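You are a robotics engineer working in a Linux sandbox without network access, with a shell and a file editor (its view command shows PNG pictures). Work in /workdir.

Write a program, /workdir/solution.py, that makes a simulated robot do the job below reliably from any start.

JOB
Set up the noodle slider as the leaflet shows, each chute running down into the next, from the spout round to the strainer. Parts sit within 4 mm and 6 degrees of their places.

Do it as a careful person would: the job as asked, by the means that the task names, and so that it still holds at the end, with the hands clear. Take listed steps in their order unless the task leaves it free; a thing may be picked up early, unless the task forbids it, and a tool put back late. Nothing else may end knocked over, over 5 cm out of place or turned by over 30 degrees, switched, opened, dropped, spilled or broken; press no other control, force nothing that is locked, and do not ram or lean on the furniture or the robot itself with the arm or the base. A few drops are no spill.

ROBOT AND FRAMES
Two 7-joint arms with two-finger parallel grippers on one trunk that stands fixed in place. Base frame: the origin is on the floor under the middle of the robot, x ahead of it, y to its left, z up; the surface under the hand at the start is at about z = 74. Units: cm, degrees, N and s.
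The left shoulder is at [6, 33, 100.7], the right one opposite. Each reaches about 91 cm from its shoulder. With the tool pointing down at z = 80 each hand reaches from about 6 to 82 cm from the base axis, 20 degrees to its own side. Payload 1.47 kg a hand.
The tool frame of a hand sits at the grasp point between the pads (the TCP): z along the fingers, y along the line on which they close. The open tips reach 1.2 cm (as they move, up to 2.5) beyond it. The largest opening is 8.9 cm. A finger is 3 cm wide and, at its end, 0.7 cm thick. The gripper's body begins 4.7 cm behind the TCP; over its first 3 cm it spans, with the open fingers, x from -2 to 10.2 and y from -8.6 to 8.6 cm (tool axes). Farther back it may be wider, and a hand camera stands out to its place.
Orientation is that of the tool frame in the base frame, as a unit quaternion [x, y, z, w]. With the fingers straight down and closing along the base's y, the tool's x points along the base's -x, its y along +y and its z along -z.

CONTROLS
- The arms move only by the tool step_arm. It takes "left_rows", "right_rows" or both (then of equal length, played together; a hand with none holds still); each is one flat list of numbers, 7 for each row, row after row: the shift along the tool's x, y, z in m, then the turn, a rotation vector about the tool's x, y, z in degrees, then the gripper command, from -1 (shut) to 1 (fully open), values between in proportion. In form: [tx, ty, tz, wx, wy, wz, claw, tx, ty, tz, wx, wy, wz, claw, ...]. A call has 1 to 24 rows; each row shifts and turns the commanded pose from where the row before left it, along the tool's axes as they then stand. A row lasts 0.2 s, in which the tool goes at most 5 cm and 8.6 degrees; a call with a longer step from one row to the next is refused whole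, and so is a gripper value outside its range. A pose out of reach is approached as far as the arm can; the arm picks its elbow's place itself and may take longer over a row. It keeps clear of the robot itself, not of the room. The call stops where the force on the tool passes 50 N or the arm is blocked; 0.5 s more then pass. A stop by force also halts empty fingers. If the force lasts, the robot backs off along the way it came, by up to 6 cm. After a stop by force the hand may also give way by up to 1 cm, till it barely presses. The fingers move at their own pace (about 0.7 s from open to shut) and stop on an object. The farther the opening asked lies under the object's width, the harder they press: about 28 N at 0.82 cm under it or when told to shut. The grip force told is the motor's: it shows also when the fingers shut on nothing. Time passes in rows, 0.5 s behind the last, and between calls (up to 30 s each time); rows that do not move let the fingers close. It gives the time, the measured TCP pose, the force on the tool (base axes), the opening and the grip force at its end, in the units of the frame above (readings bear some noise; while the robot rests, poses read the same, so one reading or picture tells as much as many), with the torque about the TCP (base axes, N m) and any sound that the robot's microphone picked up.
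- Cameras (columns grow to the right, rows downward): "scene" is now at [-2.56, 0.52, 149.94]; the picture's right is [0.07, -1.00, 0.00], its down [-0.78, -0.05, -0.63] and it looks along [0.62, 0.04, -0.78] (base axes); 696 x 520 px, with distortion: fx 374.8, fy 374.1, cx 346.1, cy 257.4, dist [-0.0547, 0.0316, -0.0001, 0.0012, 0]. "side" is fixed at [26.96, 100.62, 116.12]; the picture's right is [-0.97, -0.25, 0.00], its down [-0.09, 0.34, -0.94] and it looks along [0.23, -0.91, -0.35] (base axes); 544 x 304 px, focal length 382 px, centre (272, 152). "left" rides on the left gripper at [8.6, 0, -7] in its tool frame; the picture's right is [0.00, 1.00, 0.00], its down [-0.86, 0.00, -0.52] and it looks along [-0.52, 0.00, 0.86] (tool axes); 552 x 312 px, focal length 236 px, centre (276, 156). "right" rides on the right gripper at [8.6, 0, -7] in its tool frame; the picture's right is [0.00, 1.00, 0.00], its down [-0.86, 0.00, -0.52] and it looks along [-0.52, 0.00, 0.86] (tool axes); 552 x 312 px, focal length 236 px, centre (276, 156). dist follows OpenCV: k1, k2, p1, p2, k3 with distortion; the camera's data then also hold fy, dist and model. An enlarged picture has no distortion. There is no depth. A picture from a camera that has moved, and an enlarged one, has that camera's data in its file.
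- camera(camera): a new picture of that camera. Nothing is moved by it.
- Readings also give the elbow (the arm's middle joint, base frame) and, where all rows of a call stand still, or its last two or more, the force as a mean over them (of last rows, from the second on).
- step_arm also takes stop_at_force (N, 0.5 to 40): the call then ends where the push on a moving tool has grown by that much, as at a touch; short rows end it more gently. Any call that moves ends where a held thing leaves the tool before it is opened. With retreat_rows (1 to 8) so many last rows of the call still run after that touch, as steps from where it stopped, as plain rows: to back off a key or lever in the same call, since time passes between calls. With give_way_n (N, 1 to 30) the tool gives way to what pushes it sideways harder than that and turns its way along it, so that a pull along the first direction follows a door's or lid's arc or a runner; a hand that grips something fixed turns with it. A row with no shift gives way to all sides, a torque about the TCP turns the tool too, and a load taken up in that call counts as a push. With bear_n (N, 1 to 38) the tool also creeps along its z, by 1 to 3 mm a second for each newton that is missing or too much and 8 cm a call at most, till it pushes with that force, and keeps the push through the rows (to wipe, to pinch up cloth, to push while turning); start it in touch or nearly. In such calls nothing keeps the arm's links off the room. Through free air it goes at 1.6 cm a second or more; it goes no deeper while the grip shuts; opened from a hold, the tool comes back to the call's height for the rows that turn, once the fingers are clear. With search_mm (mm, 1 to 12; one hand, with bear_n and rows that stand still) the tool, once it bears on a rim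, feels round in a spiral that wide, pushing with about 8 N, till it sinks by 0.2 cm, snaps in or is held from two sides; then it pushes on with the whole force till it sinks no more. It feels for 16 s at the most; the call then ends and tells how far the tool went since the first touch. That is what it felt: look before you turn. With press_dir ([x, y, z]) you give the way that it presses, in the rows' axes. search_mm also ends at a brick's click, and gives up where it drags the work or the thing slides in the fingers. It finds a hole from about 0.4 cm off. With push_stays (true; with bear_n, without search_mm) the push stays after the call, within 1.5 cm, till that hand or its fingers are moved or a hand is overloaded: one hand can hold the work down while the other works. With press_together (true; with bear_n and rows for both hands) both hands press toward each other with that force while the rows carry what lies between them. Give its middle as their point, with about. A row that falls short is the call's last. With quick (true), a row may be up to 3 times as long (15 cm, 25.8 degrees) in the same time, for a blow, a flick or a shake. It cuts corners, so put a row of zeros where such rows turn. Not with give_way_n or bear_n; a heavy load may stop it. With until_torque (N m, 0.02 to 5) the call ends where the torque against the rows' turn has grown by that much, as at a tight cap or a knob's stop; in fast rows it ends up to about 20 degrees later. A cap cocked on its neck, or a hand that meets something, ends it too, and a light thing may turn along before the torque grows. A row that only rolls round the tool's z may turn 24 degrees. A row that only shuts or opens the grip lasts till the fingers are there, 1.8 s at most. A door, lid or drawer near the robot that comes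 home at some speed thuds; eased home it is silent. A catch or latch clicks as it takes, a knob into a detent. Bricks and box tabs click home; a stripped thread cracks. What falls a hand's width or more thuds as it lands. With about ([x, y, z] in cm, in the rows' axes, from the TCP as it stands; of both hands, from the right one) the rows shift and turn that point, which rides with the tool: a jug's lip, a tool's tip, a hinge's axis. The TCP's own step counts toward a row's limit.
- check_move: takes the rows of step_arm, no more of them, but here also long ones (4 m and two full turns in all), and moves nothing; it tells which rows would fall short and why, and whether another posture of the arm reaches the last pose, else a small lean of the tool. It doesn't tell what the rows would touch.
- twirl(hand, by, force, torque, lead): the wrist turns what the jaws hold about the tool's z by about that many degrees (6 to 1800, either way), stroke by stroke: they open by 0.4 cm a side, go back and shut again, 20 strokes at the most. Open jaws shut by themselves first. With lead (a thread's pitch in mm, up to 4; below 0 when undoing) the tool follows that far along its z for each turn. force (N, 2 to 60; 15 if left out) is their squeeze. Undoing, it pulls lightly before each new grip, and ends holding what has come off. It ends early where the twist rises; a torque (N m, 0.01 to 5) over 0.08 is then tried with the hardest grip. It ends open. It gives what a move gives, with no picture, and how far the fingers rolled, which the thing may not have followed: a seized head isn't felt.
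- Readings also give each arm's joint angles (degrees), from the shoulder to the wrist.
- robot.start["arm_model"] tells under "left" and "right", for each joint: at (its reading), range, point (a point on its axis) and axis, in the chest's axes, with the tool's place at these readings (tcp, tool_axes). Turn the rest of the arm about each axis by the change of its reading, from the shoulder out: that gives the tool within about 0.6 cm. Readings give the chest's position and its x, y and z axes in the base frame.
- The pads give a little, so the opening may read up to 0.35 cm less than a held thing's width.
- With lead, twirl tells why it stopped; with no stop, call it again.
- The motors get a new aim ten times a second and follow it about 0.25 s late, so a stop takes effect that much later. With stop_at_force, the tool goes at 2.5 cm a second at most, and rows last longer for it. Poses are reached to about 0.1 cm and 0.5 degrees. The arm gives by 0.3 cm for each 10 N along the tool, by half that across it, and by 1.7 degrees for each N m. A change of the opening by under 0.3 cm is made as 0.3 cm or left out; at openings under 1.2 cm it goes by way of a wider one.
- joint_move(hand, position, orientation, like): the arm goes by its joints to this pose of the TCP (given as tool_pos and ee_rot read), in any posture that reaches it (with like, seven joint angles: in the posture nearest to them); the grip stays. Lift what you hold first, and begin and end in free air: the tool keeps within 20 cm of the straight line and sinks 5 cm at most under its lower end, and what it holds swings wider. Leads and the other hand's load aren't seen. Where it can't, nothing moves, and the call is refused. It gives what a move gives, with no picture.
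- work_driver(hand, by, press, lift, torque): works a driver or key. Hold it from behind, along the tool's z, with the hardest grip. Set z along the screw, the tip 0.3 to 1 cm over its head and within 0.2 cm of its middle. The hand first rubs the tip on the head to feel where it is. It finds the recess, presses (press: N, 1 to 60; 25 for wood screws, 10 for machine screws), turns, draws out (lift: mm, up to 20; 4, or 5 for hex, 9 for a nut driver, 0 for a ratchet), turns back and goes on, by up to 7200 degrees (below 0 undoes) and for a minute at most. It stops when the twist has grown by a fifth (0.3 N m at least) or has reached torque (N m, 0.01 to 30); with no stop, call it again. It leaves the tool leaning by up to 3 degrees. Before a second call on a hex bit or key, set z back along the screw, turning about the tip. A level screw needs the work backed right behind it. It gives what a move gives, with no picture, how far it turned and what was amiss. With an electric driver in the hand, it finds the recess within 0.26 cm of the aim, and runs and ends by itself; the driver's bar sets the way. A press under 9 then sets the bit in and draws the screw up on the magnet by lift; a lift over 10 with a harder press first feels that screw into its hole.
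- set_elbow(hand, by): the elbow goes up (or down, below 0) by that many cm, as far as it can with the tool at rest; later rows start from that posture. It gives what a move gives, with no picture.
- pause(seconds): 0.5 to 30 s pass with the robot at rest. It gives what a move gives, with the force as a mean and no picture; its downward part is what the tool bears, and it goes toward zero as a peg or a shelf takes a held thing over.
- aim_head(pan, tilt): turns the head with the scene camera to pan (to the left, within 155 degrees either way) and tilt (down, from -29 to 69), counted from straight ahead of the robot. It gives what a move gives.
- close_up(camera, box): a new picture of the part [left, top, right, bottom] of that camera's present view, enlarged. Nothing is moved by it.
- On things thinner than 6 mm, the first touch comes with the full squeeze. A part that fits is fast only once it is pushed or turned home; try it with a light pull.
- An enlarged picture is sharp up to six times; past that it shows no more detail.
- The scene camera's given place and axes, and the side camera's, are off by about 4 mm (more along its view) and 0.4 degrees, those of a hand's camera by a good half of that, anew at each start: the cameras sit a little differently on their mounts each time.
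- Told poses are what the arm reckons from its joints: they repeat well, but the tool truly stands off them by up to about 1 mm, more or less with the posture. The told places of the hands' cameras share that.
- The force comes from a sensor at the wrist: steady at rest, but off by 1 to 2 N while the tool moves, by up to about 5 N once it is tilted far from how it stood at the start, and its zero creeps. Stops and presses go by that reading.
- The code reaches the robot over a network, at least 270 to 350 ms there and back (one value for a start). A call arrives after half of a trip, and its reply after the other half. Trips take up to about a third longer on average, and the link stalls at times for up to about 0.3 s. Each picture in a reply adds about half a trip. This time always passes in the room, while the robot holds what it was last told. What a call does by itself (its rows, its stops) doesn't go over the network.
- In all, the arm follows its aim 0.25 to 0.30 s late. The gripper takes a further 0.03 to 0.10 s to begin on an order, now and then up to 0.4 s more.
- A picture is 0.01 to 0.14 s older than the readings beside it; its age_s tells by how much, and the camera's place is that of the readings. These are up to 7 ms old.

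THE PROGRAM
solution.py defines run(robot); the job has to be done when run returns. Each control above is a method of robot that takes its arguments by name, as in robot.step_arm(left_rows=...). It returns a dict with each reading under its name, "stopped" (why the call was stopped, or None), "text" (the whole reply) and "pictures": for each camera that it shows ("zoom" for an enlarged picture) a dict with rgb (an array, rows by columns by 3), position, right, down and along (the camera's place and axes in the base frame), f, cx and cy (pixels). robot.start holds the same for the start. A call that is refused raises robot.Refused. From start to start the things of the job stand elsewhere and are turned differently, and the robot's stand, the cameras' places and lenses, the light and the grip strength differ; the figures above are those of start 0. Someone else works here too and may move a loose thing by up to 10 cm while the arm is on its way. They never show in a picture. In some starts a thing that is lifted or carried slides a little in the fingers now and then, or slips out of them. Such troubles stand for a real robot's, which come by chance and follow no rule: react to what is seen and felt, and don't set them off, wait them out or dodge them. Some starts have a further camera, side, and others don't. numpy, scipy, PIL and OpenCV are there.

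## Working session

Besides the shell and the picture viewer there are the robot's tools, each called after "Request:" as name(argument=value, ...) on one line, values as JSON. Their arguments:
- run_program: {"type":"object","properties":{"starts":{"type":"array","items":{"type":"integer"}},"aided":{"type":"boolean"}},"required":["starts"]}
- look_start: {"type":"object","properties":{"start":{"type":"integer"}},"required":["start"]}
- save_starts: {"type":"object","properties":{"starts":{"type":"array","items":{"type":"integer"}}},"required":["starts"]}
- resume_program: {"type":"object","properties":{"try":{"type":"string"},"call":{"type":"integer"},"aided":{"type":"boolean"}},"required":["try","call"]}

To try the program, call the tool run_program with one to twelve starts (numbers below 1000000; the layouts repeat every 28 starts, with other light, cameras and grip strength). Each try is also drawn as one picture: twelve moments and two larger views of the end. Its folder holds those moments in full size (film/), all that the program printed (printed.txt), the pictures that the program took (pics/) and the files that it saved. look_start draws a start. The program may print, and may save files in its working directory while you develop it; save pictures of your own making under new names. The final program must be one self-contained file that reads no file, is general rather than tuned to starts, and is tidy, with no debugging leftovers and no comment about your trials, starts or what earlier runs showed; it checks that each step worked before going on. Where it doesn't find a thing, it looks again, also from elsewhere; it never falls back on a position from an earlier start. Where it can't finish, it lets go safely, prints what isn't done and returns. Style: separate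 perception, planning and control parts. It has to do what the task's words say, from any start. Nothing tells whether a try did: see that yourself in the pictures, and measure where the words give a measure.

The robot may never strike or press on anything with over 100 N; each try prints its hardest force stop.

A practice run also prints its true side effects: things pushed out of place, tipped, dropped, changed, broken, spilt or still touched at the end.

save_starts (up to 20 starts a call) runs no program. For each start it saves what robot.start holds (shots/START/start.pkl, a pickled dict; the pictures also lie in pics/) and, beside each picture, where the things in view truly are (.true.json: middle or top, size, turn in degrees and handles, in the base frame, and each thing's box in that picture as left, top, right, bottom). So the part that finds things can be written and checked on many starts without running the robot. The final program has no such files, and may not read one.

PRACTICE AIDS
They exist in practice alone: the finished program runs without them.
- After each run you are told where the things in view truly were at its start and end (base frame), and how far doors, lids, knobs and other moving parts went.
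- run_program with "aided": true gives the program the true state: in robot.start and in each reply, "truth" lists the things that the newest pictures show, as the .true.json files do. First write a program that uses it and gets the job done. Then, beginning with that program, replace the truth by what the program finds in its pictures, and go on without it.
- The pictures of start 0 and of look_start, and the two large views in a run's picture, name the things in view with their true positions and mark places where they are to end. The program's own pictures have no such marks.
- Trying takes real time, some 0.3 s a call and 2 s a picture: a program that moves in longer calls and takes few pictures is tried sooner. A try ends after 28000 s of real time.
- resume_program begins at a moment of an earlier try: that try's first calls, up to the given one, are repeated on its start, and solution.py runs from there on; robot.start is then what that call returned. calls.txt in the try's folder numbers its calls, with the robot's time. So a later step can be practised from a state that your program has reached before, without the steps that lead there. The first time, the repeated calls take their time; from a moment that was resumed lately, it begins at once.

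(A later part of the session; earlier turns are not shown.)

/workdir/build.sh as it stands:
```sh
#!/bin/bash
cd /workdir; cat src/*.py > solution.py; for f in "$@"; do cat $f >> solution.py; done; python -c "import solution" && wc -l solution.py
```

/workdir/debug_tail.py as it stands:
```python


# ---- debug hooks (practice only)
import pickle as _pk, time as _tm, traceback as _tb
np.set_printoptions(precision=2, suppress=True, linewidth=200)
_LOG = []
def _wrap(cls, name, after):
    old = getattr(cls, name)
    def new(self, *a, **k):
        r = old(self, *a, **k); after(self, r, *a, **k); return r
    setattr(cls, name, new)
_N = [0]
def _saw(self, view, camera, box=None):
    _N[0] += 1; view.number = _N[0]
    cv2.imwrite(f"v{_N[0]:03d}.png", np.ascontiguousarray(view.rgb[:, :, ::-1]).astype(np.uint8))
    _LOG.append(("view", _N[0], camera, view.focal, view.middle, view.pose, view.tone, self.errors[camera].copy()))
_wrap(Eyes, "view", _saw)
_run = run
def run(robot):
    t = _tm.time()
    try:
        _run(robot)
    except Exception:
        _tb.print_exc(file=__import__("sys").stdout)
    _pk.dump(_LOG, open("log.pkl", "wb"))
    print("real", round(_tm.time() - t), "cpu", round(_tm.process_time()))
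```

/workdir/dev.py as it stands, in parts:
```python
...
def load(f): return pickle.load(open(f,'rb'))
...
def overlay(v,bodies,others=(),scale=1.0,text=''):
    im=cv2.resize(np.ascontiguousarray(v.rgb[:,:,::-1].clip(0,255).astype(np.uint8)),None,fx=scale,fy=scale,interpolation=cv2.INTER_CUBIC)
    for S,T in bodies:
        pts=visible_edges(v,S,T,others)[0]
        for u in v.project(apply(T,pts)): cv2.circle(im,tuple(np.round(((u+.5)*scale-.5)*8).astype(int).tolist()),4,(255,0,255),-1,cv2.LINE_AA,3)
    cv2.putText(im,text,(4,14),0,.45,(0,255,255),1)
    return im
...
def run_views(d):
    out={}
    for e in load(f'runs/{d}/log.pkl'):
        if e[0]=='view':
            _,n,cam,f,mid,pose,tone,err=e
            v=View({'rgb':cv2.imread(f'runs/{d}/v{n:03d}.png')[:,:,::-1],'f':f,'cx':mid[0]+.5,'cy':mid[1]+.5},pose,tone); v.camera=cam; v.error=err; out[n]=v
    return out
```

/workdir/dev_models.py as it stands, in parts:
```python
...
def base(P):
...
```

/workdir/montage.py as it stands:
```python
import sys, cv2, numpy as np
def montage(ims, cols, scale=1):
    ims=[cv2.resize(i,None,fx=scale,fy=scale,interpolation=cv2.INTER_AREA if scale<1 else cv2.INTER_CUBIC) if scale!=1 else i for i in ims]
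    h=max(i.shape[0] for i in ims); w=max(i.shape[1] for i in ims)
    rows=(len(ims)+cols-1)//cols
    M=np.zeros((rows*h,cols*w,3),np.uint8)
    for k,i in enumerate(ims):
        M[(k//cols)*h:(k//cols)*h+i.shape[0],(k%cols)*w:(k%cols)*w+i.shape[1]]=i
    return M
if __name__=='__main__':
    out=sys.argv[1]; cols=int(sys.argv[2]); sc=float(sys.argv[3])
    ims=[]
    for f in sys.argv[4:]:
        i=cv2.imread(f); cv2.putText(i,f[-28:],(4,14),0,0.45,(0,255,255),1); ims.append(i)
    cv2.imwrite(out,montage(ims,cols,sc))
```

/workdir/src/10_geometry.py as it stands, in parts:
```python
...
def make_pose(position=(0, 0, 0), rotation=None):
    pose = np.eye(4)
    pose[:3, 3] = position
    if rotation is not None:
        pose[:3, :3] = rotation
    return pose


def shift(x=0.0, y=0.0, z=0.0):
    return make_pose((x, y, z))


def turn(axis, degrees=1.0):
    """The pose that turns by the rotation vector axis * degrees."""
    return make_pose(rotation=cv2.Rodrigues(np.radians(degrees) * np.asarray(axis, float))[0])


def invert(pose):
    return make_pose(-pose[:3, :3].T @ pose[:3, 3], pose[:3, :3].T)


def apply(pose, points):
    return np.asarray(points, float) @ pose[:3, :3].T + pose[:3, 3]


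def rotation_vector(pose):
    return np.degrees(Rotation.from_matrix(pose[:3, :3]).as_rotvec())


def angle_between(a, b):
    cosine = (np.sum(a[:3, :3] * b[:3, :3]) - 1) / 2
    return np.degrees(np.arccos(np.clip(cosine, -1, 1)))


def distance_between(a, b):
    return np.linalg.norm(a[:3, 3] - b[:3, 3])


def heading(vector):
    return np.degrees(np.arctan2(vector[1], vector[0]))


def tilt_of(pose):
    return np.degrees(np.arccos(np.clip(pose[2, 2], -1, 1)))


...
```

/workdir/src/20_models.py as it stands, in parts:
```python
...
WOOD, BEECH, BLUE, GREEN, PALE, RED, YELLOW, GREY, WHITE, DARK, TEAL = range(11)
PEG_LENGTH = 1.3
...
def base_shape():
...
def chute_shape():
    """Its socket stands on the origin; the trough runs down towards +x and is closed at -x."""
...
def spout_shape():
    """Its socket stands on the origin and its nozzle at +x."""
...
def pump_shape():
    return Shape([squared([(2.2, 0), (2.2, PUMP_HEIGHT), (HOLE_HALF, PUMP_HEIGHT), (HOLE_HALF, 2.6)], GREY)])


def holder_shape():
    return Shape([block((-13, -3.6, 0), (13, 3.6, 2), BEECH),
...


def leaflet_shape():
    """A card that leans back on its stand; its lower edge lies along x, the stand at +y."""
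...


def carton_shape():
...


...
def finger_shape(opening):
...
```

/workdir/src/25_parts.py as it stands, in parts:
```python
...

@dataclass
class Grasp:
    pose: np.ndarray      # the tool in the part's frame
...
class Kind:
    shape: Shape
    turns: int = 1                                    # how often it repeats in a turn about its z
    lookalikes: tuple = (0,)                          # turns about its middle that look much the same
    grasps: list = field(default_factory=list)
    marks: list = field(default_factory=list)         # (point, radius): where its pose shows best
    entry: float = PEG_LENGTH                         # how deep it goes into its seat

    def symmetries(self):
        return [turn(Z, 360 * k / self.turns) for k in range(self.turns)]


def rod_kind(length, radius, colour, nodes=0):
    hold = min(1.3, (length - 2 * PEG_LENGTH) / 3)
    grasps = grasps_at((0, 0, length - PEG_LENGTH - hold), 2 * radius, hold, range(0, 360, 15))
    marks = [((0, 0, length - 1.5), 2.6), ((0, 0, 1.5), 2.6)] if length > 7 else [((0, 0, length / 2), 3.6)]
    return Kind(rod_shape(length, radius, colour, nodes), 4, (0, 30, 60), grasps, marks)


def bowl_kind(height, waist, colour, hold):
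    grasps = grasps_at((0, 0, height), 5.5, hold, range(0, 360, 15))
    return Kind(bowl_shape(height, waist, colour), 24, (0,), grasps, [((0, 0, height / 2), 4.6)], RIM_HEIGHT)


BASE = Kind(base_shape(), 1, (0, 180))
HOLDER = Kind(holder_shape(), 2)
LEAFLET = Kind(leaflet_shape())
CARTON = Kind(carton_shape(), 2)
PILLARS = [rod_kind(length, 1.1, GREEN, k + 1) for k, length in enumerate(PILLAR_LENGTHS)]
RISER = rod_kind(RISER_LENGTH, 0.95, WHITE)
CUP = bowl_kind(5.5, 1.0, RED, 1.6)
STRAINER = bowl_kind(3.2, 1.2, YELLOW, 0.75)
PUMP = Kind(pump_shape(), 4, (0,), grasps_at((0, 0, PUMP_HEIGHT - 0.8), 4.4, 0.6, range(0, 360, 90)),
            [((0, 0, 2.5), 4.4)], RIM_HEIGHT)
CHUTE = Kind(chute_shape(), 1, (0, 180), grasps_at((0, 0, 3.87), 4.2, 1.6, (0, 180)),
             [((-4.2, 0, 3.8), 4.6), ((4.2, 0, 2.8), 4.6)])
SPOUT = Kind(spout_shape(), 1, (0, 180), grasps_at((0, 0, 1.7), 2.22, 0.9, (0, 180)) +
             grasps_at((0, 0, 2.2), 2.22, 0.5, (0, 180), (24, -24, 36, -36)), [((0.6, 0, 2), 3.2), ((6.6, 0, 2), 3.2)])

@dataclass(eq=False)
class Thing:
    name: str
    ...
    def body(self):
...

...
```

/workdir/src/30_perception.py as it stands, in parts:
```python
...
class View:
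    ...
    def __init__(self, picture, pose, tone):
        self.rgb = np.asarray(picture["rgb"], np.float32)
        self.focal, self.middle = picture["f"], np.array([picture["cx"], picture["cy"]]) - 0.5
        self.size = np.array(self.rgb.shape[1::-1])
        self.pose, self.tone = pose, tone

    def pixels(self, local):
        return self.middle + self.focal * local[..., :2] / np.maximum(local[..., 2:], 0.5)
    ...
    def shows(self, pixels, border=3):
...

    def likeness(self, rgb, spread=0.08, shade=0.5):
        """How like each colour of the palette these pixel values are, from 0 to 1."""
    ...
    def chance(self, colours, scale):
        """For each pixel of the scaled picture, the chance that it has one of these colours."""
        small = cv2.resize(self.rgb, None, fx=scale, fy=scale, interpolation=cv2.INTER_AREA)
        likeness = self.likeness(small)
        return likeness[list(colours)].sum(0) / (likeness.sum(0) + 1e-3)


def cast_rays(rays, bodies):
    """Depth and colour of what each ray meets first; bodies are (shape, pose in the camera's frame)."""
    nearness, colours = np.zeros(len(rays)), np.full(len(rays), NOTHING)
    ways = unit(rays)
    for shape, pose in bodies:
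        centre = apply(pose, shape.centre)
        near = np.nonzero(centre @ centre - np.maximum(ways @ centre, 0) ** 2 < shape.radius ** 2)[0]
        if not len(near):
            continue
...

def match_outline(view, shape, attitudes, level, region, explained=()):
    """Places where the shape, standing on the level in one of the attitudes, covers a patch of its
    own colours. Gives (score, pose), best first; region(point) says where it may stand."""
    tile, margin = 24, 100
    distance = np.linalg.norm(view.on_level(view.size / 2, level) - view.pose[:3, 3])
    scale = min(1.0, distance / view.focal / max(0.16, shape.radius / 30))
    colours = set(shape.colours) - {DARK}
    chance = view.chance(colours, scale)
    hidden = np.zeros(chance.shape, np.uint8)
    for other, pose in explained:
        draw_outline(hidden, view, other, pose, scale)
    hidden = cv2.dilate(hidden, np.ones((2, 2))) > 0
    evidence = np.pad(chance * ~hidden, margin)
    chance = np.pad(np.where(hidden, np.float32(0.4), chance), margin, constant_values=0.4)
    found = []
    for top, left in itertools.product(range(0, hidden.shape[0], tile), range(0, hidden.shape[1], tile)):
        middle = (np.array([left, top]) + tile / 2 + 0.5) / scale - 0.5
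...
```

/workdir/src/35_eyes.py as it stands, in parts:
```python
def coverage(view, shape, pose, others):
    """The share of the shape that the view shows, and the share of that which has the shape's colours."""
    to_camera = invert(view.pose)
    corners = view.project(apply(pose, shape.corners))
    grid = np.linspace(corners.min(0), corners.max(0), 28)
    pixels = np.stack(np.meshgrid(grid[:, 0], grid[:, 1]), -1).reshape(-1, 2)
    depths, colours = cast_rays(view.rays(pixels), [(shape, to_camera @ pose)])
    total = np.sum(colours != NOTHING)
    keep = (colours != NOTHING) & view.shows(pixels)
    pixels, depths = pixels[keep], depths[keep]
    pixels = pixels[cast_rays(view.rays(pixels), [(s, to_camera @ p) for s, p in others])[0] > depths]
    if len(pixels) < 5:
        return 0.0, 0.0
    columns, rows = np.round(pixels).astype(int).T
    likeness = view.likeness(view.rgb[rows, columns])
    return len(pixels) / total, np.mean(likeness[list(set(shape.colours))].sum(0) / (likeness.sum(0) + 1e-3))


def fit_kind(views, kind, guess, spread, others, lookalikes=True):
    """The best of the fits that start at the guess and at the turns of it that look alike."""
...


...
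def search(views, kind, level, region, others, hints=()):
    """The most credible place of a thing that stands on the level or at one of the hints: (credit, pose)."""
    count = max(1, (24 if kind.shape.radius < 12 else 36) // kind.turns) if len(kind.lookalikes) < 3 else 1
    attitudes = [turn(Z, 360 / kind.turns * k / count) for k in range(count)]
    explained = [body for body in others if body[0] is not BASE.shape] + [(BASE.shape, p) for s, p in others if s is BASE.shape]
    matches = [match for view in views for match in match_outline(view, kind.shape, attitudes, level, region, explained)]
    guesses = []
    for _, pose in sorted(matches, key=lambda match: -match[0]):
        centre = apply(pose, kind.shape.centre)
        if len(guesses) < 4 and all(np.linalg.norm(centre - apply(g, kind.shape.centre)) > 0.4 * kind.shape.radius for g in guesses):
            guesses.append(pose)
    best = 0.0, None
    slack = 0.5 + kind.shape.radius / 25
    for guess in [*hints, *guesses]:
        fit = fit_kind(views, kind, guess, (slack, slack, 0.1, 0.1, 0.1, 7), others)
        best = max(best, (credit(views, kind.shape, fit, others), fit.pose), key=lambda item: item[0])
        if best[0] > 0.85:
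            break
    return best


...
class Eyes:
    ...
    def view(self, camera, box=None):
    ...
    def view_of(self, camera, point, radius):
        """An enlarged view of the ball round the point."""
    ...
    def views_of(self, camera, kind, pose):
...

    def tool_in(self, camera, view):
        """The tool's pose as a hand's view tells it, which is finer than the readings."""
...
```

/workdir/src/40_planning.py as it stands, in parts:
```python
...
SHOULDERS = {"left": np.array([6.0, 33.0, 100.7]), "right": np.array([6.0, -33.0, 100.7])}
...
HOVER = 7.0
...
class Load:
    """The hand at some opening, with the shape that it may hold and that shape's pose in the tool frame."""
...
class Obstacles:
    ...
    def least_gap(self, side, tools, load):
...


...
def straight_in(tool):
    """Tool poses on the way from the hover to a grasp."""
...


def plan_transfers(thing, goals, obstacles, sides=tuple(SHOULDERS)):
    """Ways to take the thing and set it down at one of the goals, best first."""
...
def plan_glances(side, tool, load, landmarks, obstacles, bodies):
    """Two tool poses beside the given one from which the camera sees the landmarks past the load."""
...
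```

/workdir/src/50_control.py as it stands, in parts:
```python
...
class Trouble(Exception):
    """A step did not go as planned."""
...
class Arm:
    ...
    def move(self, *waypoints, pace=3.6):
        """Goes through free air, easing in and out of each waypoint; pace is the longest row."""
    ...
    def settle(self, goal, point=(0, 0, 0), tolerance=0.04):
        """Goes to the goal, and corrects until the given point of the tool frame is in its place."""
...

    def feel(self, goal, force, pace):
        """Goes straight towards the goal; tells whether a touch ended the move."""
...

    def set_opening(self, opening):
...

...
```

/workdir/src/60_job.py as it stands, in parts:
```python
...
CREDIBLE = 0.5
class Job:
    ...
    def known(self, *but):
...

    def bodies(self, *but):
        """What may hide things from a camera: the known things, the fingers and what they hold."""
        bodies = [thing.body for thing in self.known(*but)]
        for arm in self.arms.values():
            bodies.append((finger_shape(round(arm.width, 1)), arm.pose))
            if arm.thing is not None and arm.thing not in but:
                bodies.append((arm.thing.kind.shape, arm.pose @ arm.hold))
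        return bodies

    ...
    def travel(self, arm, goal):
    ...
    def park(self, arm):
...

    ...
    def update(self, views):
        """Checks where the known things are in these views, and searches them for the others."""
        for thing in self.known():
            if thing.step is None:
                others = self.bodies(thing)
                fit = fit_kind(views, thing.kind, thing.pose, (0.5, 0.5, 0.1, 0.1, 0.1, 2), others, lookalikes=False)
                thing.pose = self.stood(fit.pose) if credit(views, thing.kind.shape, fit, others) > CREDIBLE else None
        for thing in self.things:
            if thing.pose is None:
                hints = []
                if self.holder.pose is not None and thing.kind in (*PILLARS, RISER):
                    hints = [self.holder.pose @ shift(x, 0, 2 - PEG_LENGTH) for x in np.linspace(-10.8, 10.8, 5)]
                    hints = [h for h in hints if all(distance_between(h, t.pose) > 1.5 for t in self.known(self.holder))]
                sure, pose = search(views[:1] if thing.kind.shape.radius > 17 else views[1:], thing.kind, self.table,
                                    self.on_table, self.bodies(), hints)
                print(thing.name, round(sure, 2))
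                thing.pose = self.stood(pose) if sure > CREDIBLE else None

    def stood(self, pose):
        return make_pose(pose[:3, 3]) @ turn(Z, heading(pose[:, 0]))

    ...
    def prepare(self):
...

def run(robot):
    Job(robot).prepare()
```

View /workdir/tmp/m1.png

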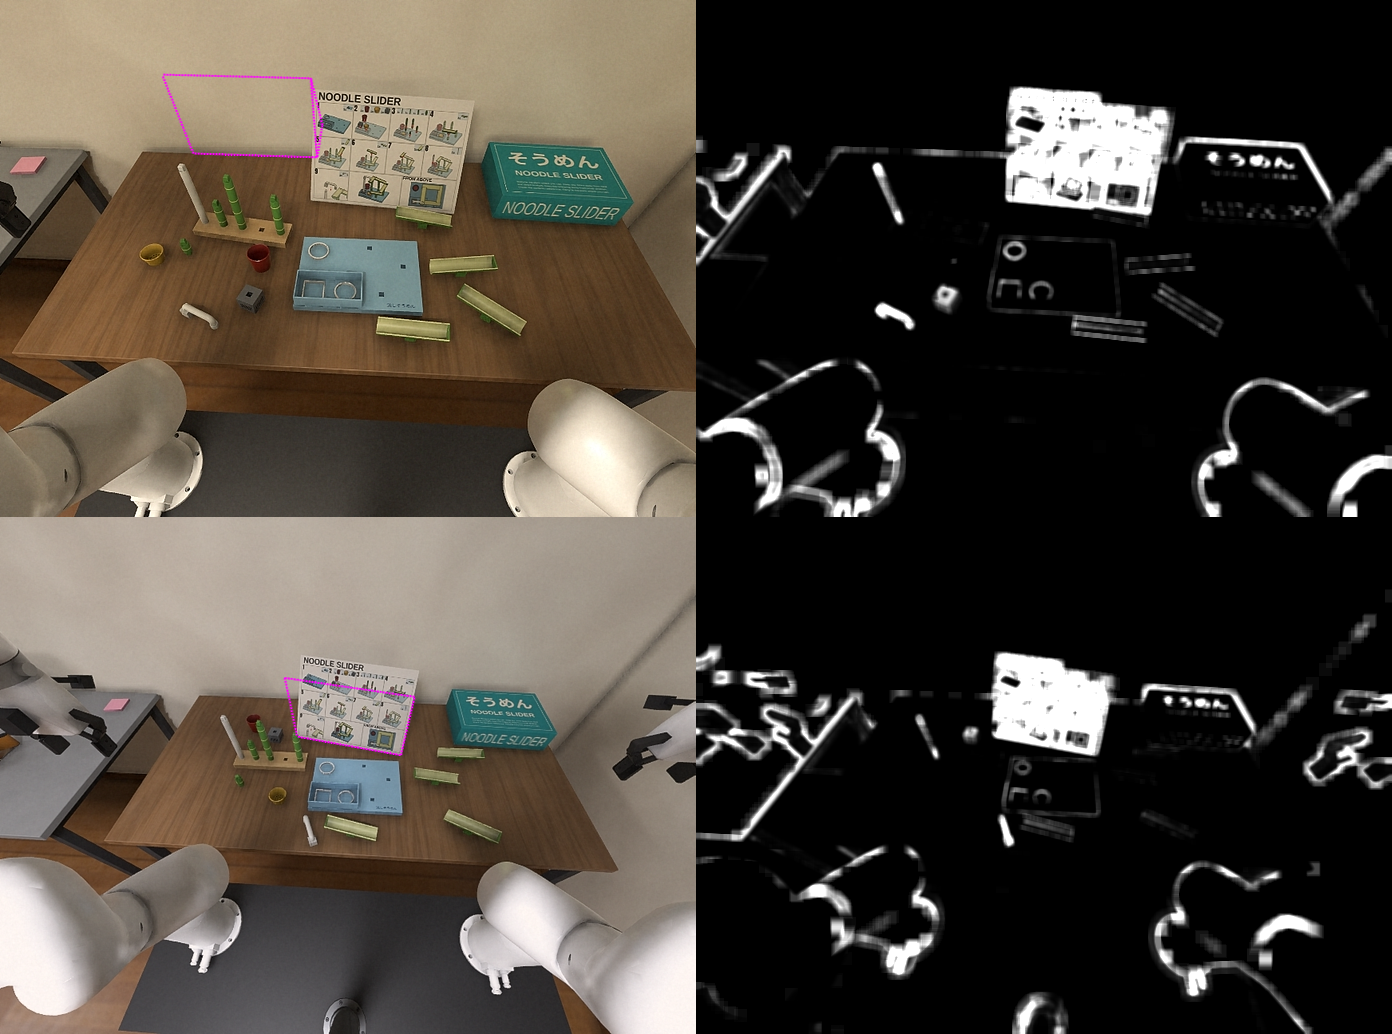

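```bash
cd /workdir && python - <<'EOF'
def sub(f,a,b):
    s=open(f).read(); assert s.count(a)==1,(f,a,s.count(a)); open(f,'w').write(s.replace(a,b))
sub('src/30_perception.py','''        return likeness[list(colours)].sum(0) / (likeness.sum(0) + 1e-3)


def cast''','''        return likeness[list(colours)].sum(0) / (likeness.sum(0) + 1e-3)

    def print_chance(self, scale):
        """The same for printed paper, which is white with fine dark lines all over."""
        grey, white = self.rgb.mean(2), cv2.blur(self.chance([WHITE], 1.0), (5, 5))
        lines = cv2.morphologyEx(grey, cv2.MORPH_BLACKHAT, np.ones((5, 5))) > 0.15 * (grey + 20)
        chance = np.minimum(cv2.blur(lines.astype(np.float32), (9, 9)) / 0.15, 1) * np.minimum(white / 0.4, 1)
        return cv2.resize(chance, None, fx=scale, fy=scale, interpolation=cv2.INTER_AREA)


def cast''')
sub('src/30_perception.py','def match_outline(view, shape, attitudes, level, region, explained=()):','def match_outline(view, kind, attitudes, level, region, explained):')
sub('src/30_perception.py','''    tile, margin = 24, 100
''','''    shape, tile, margin = kind.shape, 24, 100
''')
sub('src/30_perception.py','''    colours = set(shape.colours) - {DARK}
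    chance = view.chance(colours, scale)
''','''    chance = view.print_chance(scale) if kind is LEAFLET else view.chance(set(shape.colours) - {DARK}, scale)
''')
sub('src/35_eyes.py','''    count = max(1, (24 if kind.shape.radius < 12 else 36) // kind.turns) if len(kind.lookalikes) < 3 else 1
    attitudes = [turn(Z, 360 / kind.turns * k / count) for k in range(count)]
    explained = [body for body in others if body[0] is not BASE.shape] + [(BASE.shape, p) for s, p in others if s is BASE.shape]
    matches = [match for view in views for match in match_outline(view, kind.shape, attitudes, level, region, explained)]
''','''    attitudes = [turn(Z, yaw) for yaw in kind.headings]
    matches = [match for view in views for match in match_outline(view, kind, attitudes, level, region, others)]
''')
s=open('src/25_parts.py').read()
s=s.replace('''    lookalikes: tuple''','''    headings: range = (0,)                            # the turns in which it is searched for
    lookalikes: tuple''')
s=s.replace("nodes), 4, (0, 30, 60)","nodes), 4, (0,), (0, 30, 60)").replace("colour), 24, (0,), grasps","colour), 24, (0,), (0,), grasps")
s=s.replace("Kind(base_shape(), 1, (0, 180))","Kind(base_shape(), 1, range(0, 360, 10), (0, 180))").replace("Kind(holder_shape(), 2)","Kind(holder_shape(), 2, range(0, 180, 10))")
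s=s.replace("Kind(leaflet_shape())","Kind(leaflet_shape(), 1, range(-140, -39, 5))").replace("Kind(carton_shape(), 2)","Kind(carton_shape(), 2, range(0, 180, 10))")
s=s.replace("Kind(pump_shape(), 4, (0,),","Kind(pump_shape(), 4, range(0, 90, 15), (0,),").replace("Kind(chute_shape(), 1, (0, 180)","Kind(chute_shape(), 1, range(0, 360, 15), (0, 180)").replace("Kind(spout_shape(), 1, (0, 180)","Kind(spout_shape(), 1, range(0, 360, 15), (0, 180)")
s=s.replace("@dataclass\nclass Kind","@dataclass(eq=False)\nclass Kind")
s=s.replace('''        return [turn(Z, 360 * k / self.turns) for k in range(self.turns)]
''','''        return [turn(Z, 360 * k / self.turns) for k in range(self.turns)]

    def nearest(self, pose, other):
        """Of the poses that are the same as this one by symmetry, the nearest to the other."""
        return min((pose @ symmetry for symmetry in self.symmetries()), key=lambda same: angle_between(same, other))
''')
open('src/25_parts.py','w').write(s)
s=open('src/60_job.py').read()
s=s.replace("thing.pose = self.stood(pose) if sure > CREDIBLE else None","thing.pose = self.stood(pose) if sure > CREDIBLE - 0.2 * (thing is self.holder) else None").replace("                print(thing.name, round(sure, 2))\n","")
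s=s[:s.index("\n\ndef run(robot)")]+'''
    # Moving parts

    def carrier_of(self, step):
        return next((thing for thing in self.things if step.carrier and thing.step is step.carrier), self.base)

    def place_of(self, step):
        """Where the part has to go: onto its carrier as that stands, turned as the leaflet shows."""
        meant, seat = self.base.pose @ step.place, self.carrier_of(step).pose @ step.seat
        return make_pose(seat[:3, 3], (meant if angle_between(meant, seat) < 1.5 else seat)[:3, :3])

    def transfers(self, thing, step, sides=tuple(SHOULDERS)):
        goals = [self.base.pose @ step.place @ symmetry for symmetry in step.kind.symmetries()]
        return plan_transfers(thing, goals, self.obstacles(thing), sides)

    def choose(self, step):
        """The loose part for this step; of like parts, the one that leaves the best choice for the other steps."""
        parts = [thing for thing in self.known() if thing.kind is step.kind and thing.step is None]
        if len(parts) < 2:
            return parts[0]
        steps = [s for s in self.steps[self.steps.index(step):] if s.kind is step.kind]
        costs = {(part, s): min([t.cost for t in self.transfers(part, s)], default=50) for part in parts for s in steps}
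        return min(itertools.permutations(parts), key=lambda order: sum(costs[pair] for pair in zip(order, steps)))[0]

    def measure(self, arm, thing, spread, lookalikes=False):
        """Fits the thing to close views from the hand; None where it isn't about where it was."""
        views, others = self.eyes.views_of(arm.side, thing.kind, thing.pose), self.bodies(thing)
        fit = fit_kind(views, thing.kind, thing.pose, spread, others, lookalikes)
        return fit.pose if credit(views, thing.kind.shape, fit, others) > CREDIBLE else None

    def approach(self, thing, step):
        """Brings a hand over the part, looks at it from there, and gives the transfer that suits it."""
        sides, looked_from = tuple(SHOULDERS), None
        for _ in range(5):
            transfers = self.transfers(thing, step, sides)
            if not transfers:
                raise Trouble(f"no grasp takes the {thing.name} to its place")
            if looked_from is not None:
                transfers.sort(key=lambda t: t.cost + angle_between(thing.pose @ t.grasp.pose, looked_from) / 60)
            transfer, arm = transfers[0], self.arms[transfers[0].side]
            hover = thing.pose @ transfer.grasp.pose @ shift(z=-HOVER)
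            arm.opening = transfer.grasp.opening
            if looked_from is not None and distance_between(hover, looked_from) < 2 and angle_between(hover, looked_from) < 12:
                arm.move(hover)
                return transfer
            self.travel(arm, hover)
            pose = self.measure(arm, thing, (0.35, 0.35, 0.08, 0.3, 0.3, 10), lookalikes=looked_from is None)
            if pose is None:
                raise Trouble(f"the {thing.name} isn't where it was")
            thing.pose, looked_from, sides = pose, arm.pose, (arm.side,)
        raise Trouble(f"the {thing.name} doesn't stay in its place")

    def take(self, transfer):
        arm, thing, grasp = self.arms[transfer.side], transfer.thing, transfer.grasp
        if arm.feel(thing.pose @ grasp.pose, force=6, pace=0.5):
            raise Trouble(f"the fingers met something over the {thing.name}")
        pose = self.measure(arm, thing, (0.2, 0.2, 0.1, 0.3, 0.3, 2))
        if pose is None:
            raise Trouble(f"the {thing.name} isn't between the fingers")
        thing.pose = pose
        if distance_between(arm.pose, pose @ grasp.pose) > 0.06:
            arm.settle(pose @ grasp.pose, tolerance=0.08)
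        arm.set_opening(0)
        if abs(arm.width - grasp.width) > 0.5:
            raise Trouble(f"the fingers didn't shut on the {thing.name}")
        arm.thing, arm.grasp, arm.hold = thing, grasp, invert(arm.pose) @ pose
        arm.move(shift(z=thing.kind.entry + 2.5) @ arm.pose, pace=0.8)

    def measure_hold(self, arm):
        kind, others = arm.thing.kind, self.bodies(arm.thing)
        views = self.eyes.views_of(arm.side, kind, arm.pose @ arm.hold)
        tool = self.eyes.tool_in(arm.side, views[0])
        for slack in (1, 3):
            spread = slack * np.array([0.15, 0.08, 0.15, 1, 1.5, 1.5])
            fit = fit_pose(views, kind.shape, tool @ arm.hold, spread, others, axes=tool @ shift(z=1.5))
            if credit(views, kind.shape, fit, others) > CREDIBLE + 0.2 / slack:
                arm.hold = invert(tool) @ fit.pose
                return
        raise Trouble(f"the {arm.thing.name} doesn't show well in the fingers")

    def measure_seat(self, arm, step, goal):
        """Looks past the held part at its seat, from both sides, with the hand turned as it will set it in."""
        carrier = self.carrier_of(step)
        seat = apply(self.place_of(step), (0, 0, step.kind.entry / 2))
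        corners = apply(carrier.pose, carrier.kind.shape.corners)
        landmarks = corners[np.linalg.norm(corners - seat, axis=1) < 3.8]
        above = shift(z=step.kind.entry + 2.5) @ goal @ invert(arm.hold)
        nearby = [thing.body for thing in self.known() if np.linalg.norm(thing.centre - seat) < 22]
        glances = plan_glances(arm.side, above, arm.load, landmarks, self.obstacles(), nearby)
        views = []
        for tool in sorted(glances, key=lambda tool: distance_between(tool, arm.pose)):
            self.travel(arm, tool)
            views.append(self.eyes.view_of(arm.side, seat, 4.5))
            views[-1].screens = self.held_bodies()
        spread = (0.2, 0.2, 0.15, 0.1, 0.1, 0.3 if carrier is self.base else 2)
        fit = fit_pose(views, carrier.kind.shape, carrier.pose, spread, [t.body for t in self.known(carrier)], axes=shift(*seat))
        if fit.quality < 0.6:
            raise Trouble(f"the seat for the {step.name} isn't where it was")
        carrier.pose = fit.pose

    def set_in(self, arm, step, goal):
        kind = step.kind
        self.measure_seat(arm, step, goal)
        goal = kind.nearest(self.place_of(step), goal)
        self.measure_hold(arm)
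        self.travel(arm, shift(z=kind.entry + 2.0) @ goal @ invert(arm.hold))
        for attempt in range(3):
            arm.move(shift(z=kind.entry + 0.8) @ goal @ invert(arm.hold), pace=0.8)
            self.measure_hold(arm)
            tool = goal @ invert(arm.hold)
            arm.settle(shift(z=kind.entry + 0.3) @ tool, arm.hold[:3, 3])
            arm.feel(shift(z=-0.2) @ tool, force=7, pace=0.1)
            if (arm.pose @ arm.hold)[2, 3] < goal[2, 3] + 0.3:
                return goal
        raise Trouble(f"the {step.name} doesn't go in")

    def let_go(self, arm):
        thing, width = arm.thing, arm.width
        thing.pose, arm.thing = arm.pose @ arm.hold, None
        obstacles = self.obstacles(thing)
        for extra in (1.6, 1.0, 0.6, 0.4):
            if obstacles.least_gap(arm.side, straight_in(arm.pose), Load(width + extra)) > 0.3:
                break
        arm.set_opening(width + extra)
        arm.move(arm.pose @ shift(z=-2.5), arm.pose @ shift(z=-HOVER), pace=1.2)

    def miss_of(self, thing):
        """How far a mounted part is from its place, in cm and degrees."""
        place = thing.kind.nearest(self.base.pose @ thing.step.place, thing.pose)
        angle = tilt_of(thing.pose) if thing.kind.turns > 4 else angle_between(place, thing.pose)
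        return np.linalg.norm(apply(place, thing.kind.shape.centre) - thing.centre), angle

    def mount(self, step):
        thing = self.choose(step)
        transfer = self.approach(thing, step)
        arm = self.arms[transfer.side]
        self.take(transfer)
        self.set_in(arm, step, transfer.goal)
        self.let_go(arm)
        pose = self.measure(arm, thing, (0.2, 0.2, 0.3, 1, 1, 3))
        if pose is None:
            raise Trouble(f"the {step.name} isn't in its place")
        thing.pose, thing.step = thing.kind.nearest(pose, self.base.pose @ step.place), step


def run(robot):
    job = Job(robot)
    job.prepare()
    for step in job.steps:
        job.mount(step)
    for arm in job.arms.values():
        job.park(arm)
'''
s=s.replace('''        bodies = [thing.body for thing in self.known(*but)]
        for arm''','''        return [thing.body for thing in self.known(*but)] + self.held_bodies(*but)

    def held_bodies(self, *but):
        bodies = []
        for arm''')
open('src/60_job.py','w').write(s)
sub('src/30_perception.py','        self.pose, self.tone = pose, tone\n','        self.pose, self.tone = pose, tone\n        self.screens = []         # (shape, pose) of what stood in the way in this view alone\n')
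sub('src/30_perception.py','[(s, to_camera @ p) for s, p in others])\n    free','[(s, to_camera @ p) for s, p in (*others, *view.screens)])\n    free')
EOF
cat > dbg_a.py <<'EOF'
_SHAPES = {"base": BASE, "holder": HOLDER, "leaflet": LEAFLET, "carton": CARTON, "riser": RISER, "cup": CUP, "strainer": STRAINER, "pump": PUMP, "chute": CHUTE, "spout": SPOUT, **{f"p{k}": p for k, p in enumerate(PILLARS)}}
def _name(shape):
    for n, k in _SHAPES.items():
        if k.shape is shape: return n
    return round(float(np.abs(shape.corners[:, 1]).min() * 2), 1)
_fit_pose = fit_pose
_last = [None]
def fit_pose(views, shape, guess, spread, others=(), axes=None):
    fit = _fit_pose(views, shape, guess, spread, others, axes)
    fit.record = dict(views=[v.number for v in views], shape=_name(shape), guess=guess, spread=spread, others=[(_name(s), p) for s, p in others],
                      screens=[[(_name(s), p) for s, p in v.screens] for v in views], axes=axes, pose=fit.pose, quality=fit.quality, support=fit.support, stage=_stage[-1])
    _LOG.append(("fit", fit.record)); _last[0] = fit
    return fit
_credit = credit
_cr = [0]
def credit(views, shape, fit, others):
    _cr[0] = _credit(views, shape, fit, others); _last[0] = fit; fit.record["credit"] = _cr[0]
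    return _cr[0]
_stage = [""]
_out = open("detail.txt", "w")
def _say(*a):
    print(*a, file=_out, flush=True)
def _staged(name):
    old = getattr(Job, name)
    def new(self, *a, **k):
        _stage.append(name)
        try: return old(self, *a, **k)
        except Trouble as t:
            _say("   !!", name, t); raise
        finally: _stage.pop()
    setattr(Job, name, new)
def _delta(a, b): return "d%s r%s" % (b[:3, 3] - a[:3, 3], rotation_vector(b @ invert(a)).round(1))
def _fitline(tag):
    f = _last[0]; r = f.record
    _say("  ", tag, "v", r["views"], "q %.2f s %.2f c %.2f" % (f.quality, f.support, r.get("credit", -1)), _delta(r["guess"], f.pose))
_calls = [0]
def _called(self, reply, control, **k):
    _calls[0] += 1
    if reply.get("stopped"): _say("   stop at call", _calls[0], reply["stopped"])
    if "truth" in reply: _LOG.append(("truth", _calls[0], reply["truth"]))
_wrap(Link, "call", _called)
def _upd(self, r, views):
    _say([(t.name[:9], None if t.pose is None else (*np.round(t.centre, 1).tolist(), round(heading(t.pose[:, 0])))) for t in self.things])
_wrap(Job, "update", _upd)
def _cal(self, r):
    _say(*[(c, e[:3, 3], rotation_vector(e)) for c, e in self.eyes.errors.items()], self.base.pose[:3, 3], heading(self.base.pose[:, 0]))
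_wrap(Job, "calibrate", _cal)
_wrap(Job, "choose", lambda self, r, step: _say("==", step.name, "call", _calls[0], "t", self.link.readings["clock"]))
_wrap(Job, "measure", lambda self, r, *a, **k: _fitline("measure"))
_wrap(Job, "measure_hold", lambda self, r, *a, **k: _fitline("hold"))
_wrap(Job, "measure_seat", lambda self, r, *a, **k: _fitline("seat"))
_wrap(Job, "approach", lambda self, t, *a: _say("   plan", t.side, "cost %.1f lean %.0f" % (t.cost, 180 - tilt_of(t.grasp.pose)), np.round(self.link.readings[t.side + "_joint angles"])))
_wrap(Arm, "set_opening", lambda self, r, o: _say("   opening %.2f ->" % o, self.width, "F", self.link.readings[self.side + "_contact_force"]))
_wrap(Arm, "settle", lambda self, r, goal, point=(0, 0, 0), **k: _say("   settled", apply(self.pose, point) - apply(goal, point), "%.2f" % angle_between(self.pose, goal)))
_wrap(Arm, "feel", lambda self, r, goal, **k: _say("   feel", r, _delta(goal, self.pose), "F", self.link.readings[self.side + "_contact_force"], "M", self.link.readings[self.side + "_moment"]))
_wrap(Job, "mount", lambda self, r, step: _say("   MISS %.2f cm %.1f deg" % self.miss_of(next(t for t in self.things if t.step is step))))
for _n in ("update", "calibrate", "measure", "measure_hold", "measure_seat", "mount"): _staged(_n)
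EOF
./build.sh debug_tail.py dbg_a.py; python - <<'EOF'
import os; os.chdir('/workdir')
from dev import *
for d in ('009_start0','009_start2'):
    V=run_views(d); v=V[1]
    s,p=search([v],LEAFLET,74,lambda p: 23<p[0]<97 and abs(p[1])<75,[]); print(s,apply(p,LEAFLET.shape.centre),heading(p[:,0]))
EOF
```

```text
1495 solution.py
0.566119327224519 [82.54 -5.98 87.23] -101.7874456836401
0.6274361055955919 [77.81  3.29 87.21] -107.15724675024252
```

Request:
run_program(starts=[0])

```text
start 0: the program ran to its end; ended at 123 s after 53 calls; force stops 0; side effects: sm cup is still touched; picture: runs/010_start0/film.png
truly, at the start (base frame, cm): shortest pillar middle [55.2, 44.8, 76.8], turned -165.0 degrees; noodle chute middle [34.5, -12.0, 76.4], turned 83.0 degrees; short pillar middle [64.3, 37.5, 79.7], turned -98.0 degrees; noodle chute middle [40.3, -30.0, 76.4], turned -123.0 degrees; tall pillar middle [62.2, 21.5, 82.0], turned -98.0 degrees; noodle chute middle [52.7, -25.5, 76.4], turned 93.0 degrees; tallest pillar middle [63.6, 32.2, 84.2], turned -98.0 degrees; noodle chute middle [68.7, -17.2, 76.4], turned -95.0 degrees; water pump middle [41.1, 25.1, 76.0], turned -110.0 degrees; noodle strainer middle [52.9, 52.9, 75.6], turned -105.0 degrees; dipping cup middle [52.3, 25.0, 76.8], turned 96.0 degrees; riser pipe middle [65.0, 42.9, 85.0], turned -98.0 degrees; water spout middle [36.3, 35.9, 76.1], turned -113.0 degrees; slider base middle [50.3, 0.0, 76.6], turned -90.0 degrees; pillar holder middle [63.6, 32.2, 75.0], turned -98.0 degrees
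truly, at the end (base frame, cm): shortest pillar middle [55.2, 44.8, 76.8], turned -165.0 degrees; noodle chute middle [34.5, -12.0, 76.4], turned 83.0 degrees; short pillar middle [64.3, 37.5, 79.7], turned -98.0 degrees; noodle chute middle [40.3, -30.0, 76.4], turned -123.0 degrees; tall pillar middle [62.2, 21.5, 82.0], turned -98.0 degrees; noodle chute middle [52.7, -25.5, 76.4], turned 93.0 degrees; tallest pillar middle [63.6, 32.2, 84.2], turned -98.0 degrees; noodle chute middle [68.7, -17.2, 76.4], turned -95.0 degrees; water pump middle [41.1, 25.1, 76.0], turned -110.0 degrees; noodle strainer middle [52.9, 52.9, 75.6], turned -105.0 degrees; dipping cup middle [60.6, 13.5, 82.0], turned 93.0 degrees; riser pipe middle [65.0, 42.9, 85.0], turned -98.0 degrees; water spout middle [36.3, 35.9, 76.1], turned -113.0 degrees; slider base middle [50.3, 0.0, 76.6], turned -90.0 degrees; pillar holder middle [63.6, 32.2, 75.0], turned -98.0 degrees; slider leaflet middle [84.7, -6.5, 87.3], turned -95.0 degrees
Traceback (most recent call last):
  File "solution.py", line 1434, in run
    _run(robot)
    ~~~~^^^^^^^
  File "solution.py", line 1410, in run
    job.mount(step)
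    ~~~~~~~~~^^^^^^
  File "solution.py", line 1465, in new
    try: return old(self, *a, **k)
                ~~~^^^^^^^^^^^^^^^
  File "solution.py", line 1422, in new
    r = old(self, *a, **k); after(self, r, *a, **k); return r
  File "solution.py", line 1398, in mount
    self.set_in(arm, step, transfer.goal)
    ~~~~~~~~~~~^^^^^^^^^^^^^^^^^^^^^^^^^^
  File "solution.py", line 1365, in set_in
    self.measure_hold(arm)
    ~~~~~~~~~~~~~~~~~^^^^^
  File "solution.py", line 1465, in new
    try: return old(self, *a, **k)
                ~~~^^^^^^^^^^^^^^^
  File "solution.py", line 1422, in new
    r = old(self, *a, **k); after(self, r, *a, **k); return r
  File "solution.py", line 1339, in measure_hold
    raise Trouble(f"the {arm.thing.name} doesn't show well in the fingers")
<run_path>.Trouble: the dipping cup doesn't show well in the fingers
real 112 cpu 17
```

```bash
cd /workdir && cat >> dev.py <<'EOF'
SH={"base": BASE, "holder": HOLDER, "leaflet": LEAFLET, "carton": CARTON, "riser": RISER, "cup": CUP, "strainer": STRAINER, "pump": PUMP, "chute": CHUTE, "spout": SPOUT, **{f"p{k}": p for k, p in enumerate(PILLARS)}}
def shp(n): return SH[n].shape if isinstance(n,str) else finger_shape(n)
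def run_fits(d): return [e[1] for e in load(f'runs/{d}/log.pkl') if e[0]=='fit']
def unpack(r,V):
    vs=[V[n] for n in r['views']]
    for v,s in zip(vs,r['screens']): v.screens=[(shp(n),p) for n,p in s]
    return vs,shp(r['shape']),[(shp(n),p) for n,p in r['others']]
EOF
cat > show.py <<'EOF'
from dev import *
import sys
d=sys.argv[1]; V=run_views(d); F=run_fits(d); ims=[]
for a in sys.argv[3:]:
    n=int(a); rs=[r for r in F if n in r['views'] and r['stage']!='update']
    if not rs: ims.append(overlay(V[n],[],text=a)); continue
    r=max(rs,key=lambda r:r['support']); vs,S,o=unpack(r,V)
    ims.append(overlay(V[n],[(S,r['pose'])],o,text='%d %s %s q%.2f c%.2f'%(n,r['stage'],r['shape'],r['quality'],r.get('credit',-1))))
cv2.imwrite('tmp/m1.png',montage(ims,int(sys.argv[2])))
EOF
sed -i 's/        _tb.print_exc(file=__import__("sys").stdout)/        print(_tb.format_exc()[-350:]); _tb.print_exc(file=open("trace.txt", "w"))/' debug_tail.py
tail -n +4 runs/010_start0/detail.txt; python show.py 010_start0 2 19 20 21 22 23 9
```

```text
== dipping cup call 40 t 95.3
   measure v [19] q 0.77 s 0.23 c 0.77 d[ 0.02 -0.04 -0.06] r[ 0.2  0.  -2.2]
   plan left cost 0.0 lean 0 [ 61.  12. -53. 125.  12.  48. -87.]
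   feel False d[-0.01  0.07 -0.06] r[ 0.2 -0.3 -0.2] F [-0.1, 0.0, -0.1] M [-0.01, -0.02, 0.0]
   measure v [20] q 0.66 s 0.25 c 0.66 d[ 0.02 -0.02 -0.02] r[-0.1 -0.1  0.5]
   settled [ 0.04  0.01 -0.01] 0.46
   opening 0.00 -> 5.36 F [0.0, 0.1, -0.1]
   seat v [21, 22] q 0.78 s 0.39 c -1.00 d[-0.   -0.03 -0.04] r[ 0.1  0.1 -0.1]
   !! measure_hold the dipping cup doesn't show well in the fingers
   !! mount the dipping cup doesn't show well in the fingers
```

View /workdir/tmp/m1.png

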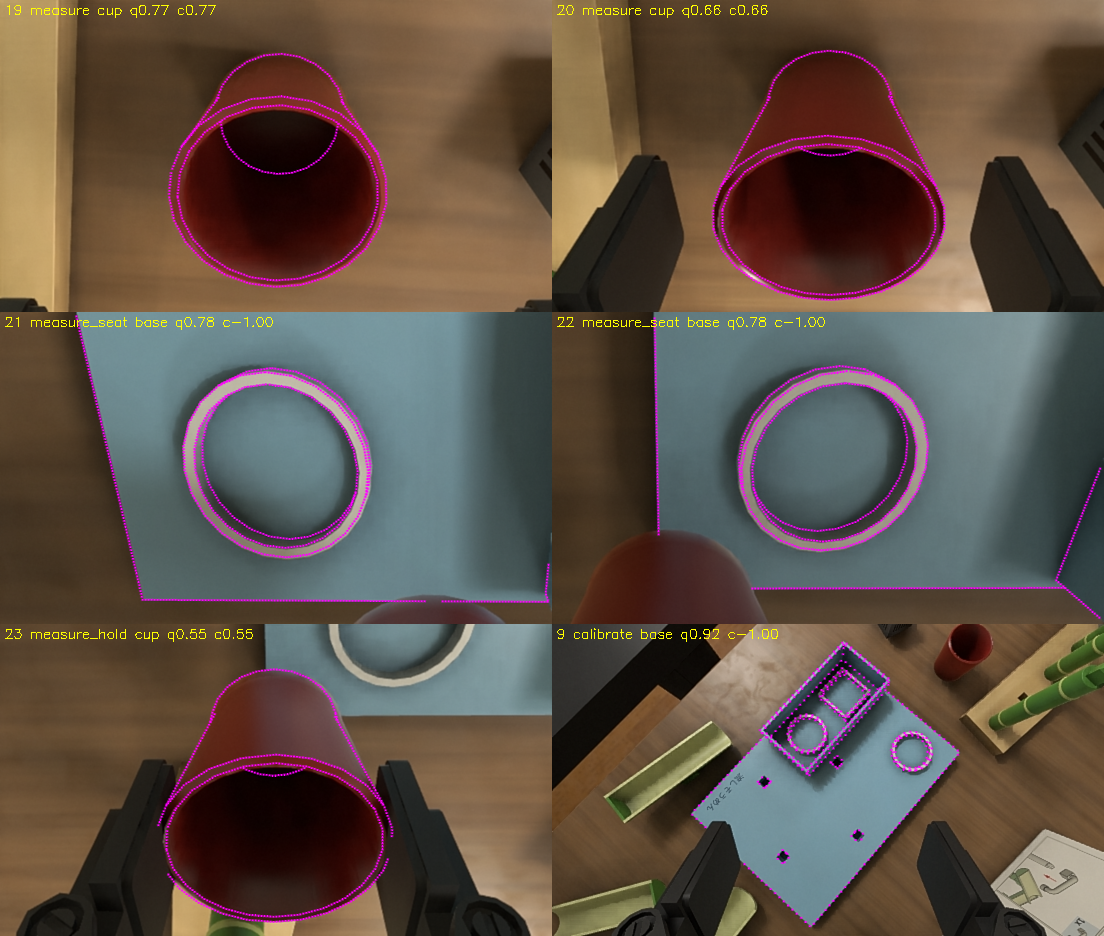

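```bash
cd /workdir && cat > ed.py <<'EOF'
def sub(f,a,b):
    import glob
    f=glob.glob(f'/workdir/src/{f}*')[0] if f[0].isdigit() else f
    s=open(f).read(); assert s.count(a)==1,(f,a,s.count(a)); open(f,'w').write(s.replace(a,b))
def between(f,a,b,new):
    import glob
    f=glob.glob(f'/workdir/src/{f}*')[0] if f[0].isdigit() else f
    s=open(f).read(); assert s.count(a)==1,(f,a,s.count(a)); i=s.index(a); j=s.index(b,i+1) if b else len(s); open(f,'w').write(s[:i]+new+s[j:])
EOF
python - <<'EOF'
from ed import *
between('60','        for slack in (1, 3):','    def measure_seat','''        spread = np.array([0.15, 0.08, 0.15, 1, 1.5, 1.5])
        near, far = (fit_pose(views, kind.shape, tool @ arm.hold, slack * spread, others, axes=tool @ shift(z=1.5))
                     for slack in (1, 3))
        fit = far if far.support > 1.1 * near.support else near
        if credit(views, kind.shape, fit, others) < 0.3:
            raise Trouble(f"the {arm.thing.name} doesn't show well in the fingers")
        arm.hold = invert(tool) @ fit.pose

''')
sub('60',"others) > CREDIBLE else None\n\n    def approach","others) > 0.35 else None\n\n    def approach")
sub('60',"if fit.quality < 0.6:\n            raise Trouble(f\"the seat","if fit.quality < 0.4:\n            raise Trouble(f\"the seat")
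between('60',"        for thing in self.things:\n            if thing.pose is None:","    def stood",'''        for step in self.steps:
            spare = [thing for thing in self.things if thing.kind is step.kind and thing.pose is None]
            if spare and self.base.pose is not None and not any(thing.step is step for thing in self.things):
                others = self.bodies()
                fit = fit_pose(views, step.kind.shape, self.base.pose @ step.place, (0.3, 0.3, 0.3, 0.5, 0.5, 1), others)
                if credit(views, step.kind.shape, fit, others) > CREDIBLE:
                    spare[0].pose, spare[0].step = self.base.pose @ step.place, step
        for thing in self.things:
            if thing.pose is None:
                hints = []
                if self.holder.pose is not None and thing.kind in (*PILLARS, RISER):
                    hints = [self.holder.pose @ shift(x, 0, 2 - PEG_LENGTH) for x in np.linspace(-10.8, 10.8, 5)]
                    hints = [h for h in hints if all(distance_between(h, t.pose) > 1.5 for t in self.known(self.holder))]
                sure, pose = search(views[:1] if thing.kind.shape.radius > 17 else views[1:], thing.kind, self.table,
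                                    self.on_table, self.bodies(), hints)
                thing.pose = self.stood(pose) if sure > CREDIBLE - 0.2 * (thing is self.holder) else None

''')
EOF
./build.sh debug_tail.py dbg_a.py
```

```text
1502 solution.py
```

Request:
run_program(starts=[0])

```text
start 0: the program ran to its end; ended at 151 s after 72 calls; force stops 0; side effects: sm cup is still touched; picture: runs/011_start0/film.png
truly, at the start (base frame, cm): shortest pillar middle [55.2, 44.8, 76.8], turned -165.0 degrees; noodle chute middle [34.5, -12.0, 76.4], turned 83.0 degrees; short pillar middle [64.3, 37.5, 79.7], turned -98.0 degrees; noodle chute middle [40.3, -30.0, 76.4], turned -123.0 degrees; tall pillar middle [62.2, 21.5, 82.0], turned -98.0 degrees; noodle chute middle [52.7, -25.5, 76.4], turned 93.0 degrees; tallest pillar middle [63.6, 32.2, 84.2], turned -98.0 degrees; noodle chute middle [68.7, -17.2, 76.4], turned -95.0 degrees; water pump middle [41.1, 25.1, 76.0], turned -110.0 degrees; noodle strainer middle [52.9, 52.9, 75.6], turned -105.0 degrees; dipping cup middle [52.3, 25.0, 76.8], turned 96.0 degrees; riser pipe middle [65.0, 42.9, 85.0], turned -98.0 degrees; water spout middle [36.3, 35.9, 76.1], turned -113.0 degrees; slider base middle [50.3, 0.0, 76.6], turned -90.0 degrees; pillar holder middle [63.6, 32.2, 75.0], turned -98.0 degrees
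truly, at the end (base frame, cm): shortest pillar middle [55.2, 44.8, 76.8], turned -165.0 degrees; noodle chute middle [34.5, -12.0, 76.4], turned 83.0 degrees; short pillar middle [64.3, 37.5, 79.7], turned -98.0 degrees; noodle chute middle [40.3, -30.0, 76.4], turned -123.0 degrees; tall pillar middle [62.2, 21.5, 82.0], turned -98.0 degrees; noodle chute middle [52.7, -25.5, 76.4], turned 93.0 degrees; tallest pillar middle [63.6, 32.2, 84.2], turned -98.0 degrees; noodle chute middle [68.7, -17.2, 76.4], turned -95.0 degrees; water pump middle [41.1, 25.1, 76.0], turned -110.0 degrees; noodle strainer middle [52.9, 52.9, 75.6], turned -105.0 degrees; dipping cup middle [56.1, 10.7, 79.1], turned 93.0 degrees; riser pipe middle [65.0, 42.9, 85.0], turned -98.0 degrees; water spout middle [36.3, 35.9, 76.1], turned -113.0 degrees; slider base middle [50.4, 0.0, 76.6], turned -90.0 degrees; pillar holder middle [63.6, 32.2, 75.0], turned -98.0 degrees; slider leaflet middle [84.7, -6.5, 87.3], turned -95.0 degrees
ine 1429, in new
    r = old(self, *a, **k); after(self, r, *a, **k); return r
  File "solution.py", line 1405, in mount
    self.set_in(arm, step, transfer.goal)
    ~~~~~~~~~~~^^^^^^^^^^^^^^^^^^^^^^^^^^
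  File "solution.py", line 1382, in set_in
    raise Trouble(f"the {step.name} doesn't go in")
<run_path>.Trouble: the dipping cup doesn't go in

real 161 cpu 18
```

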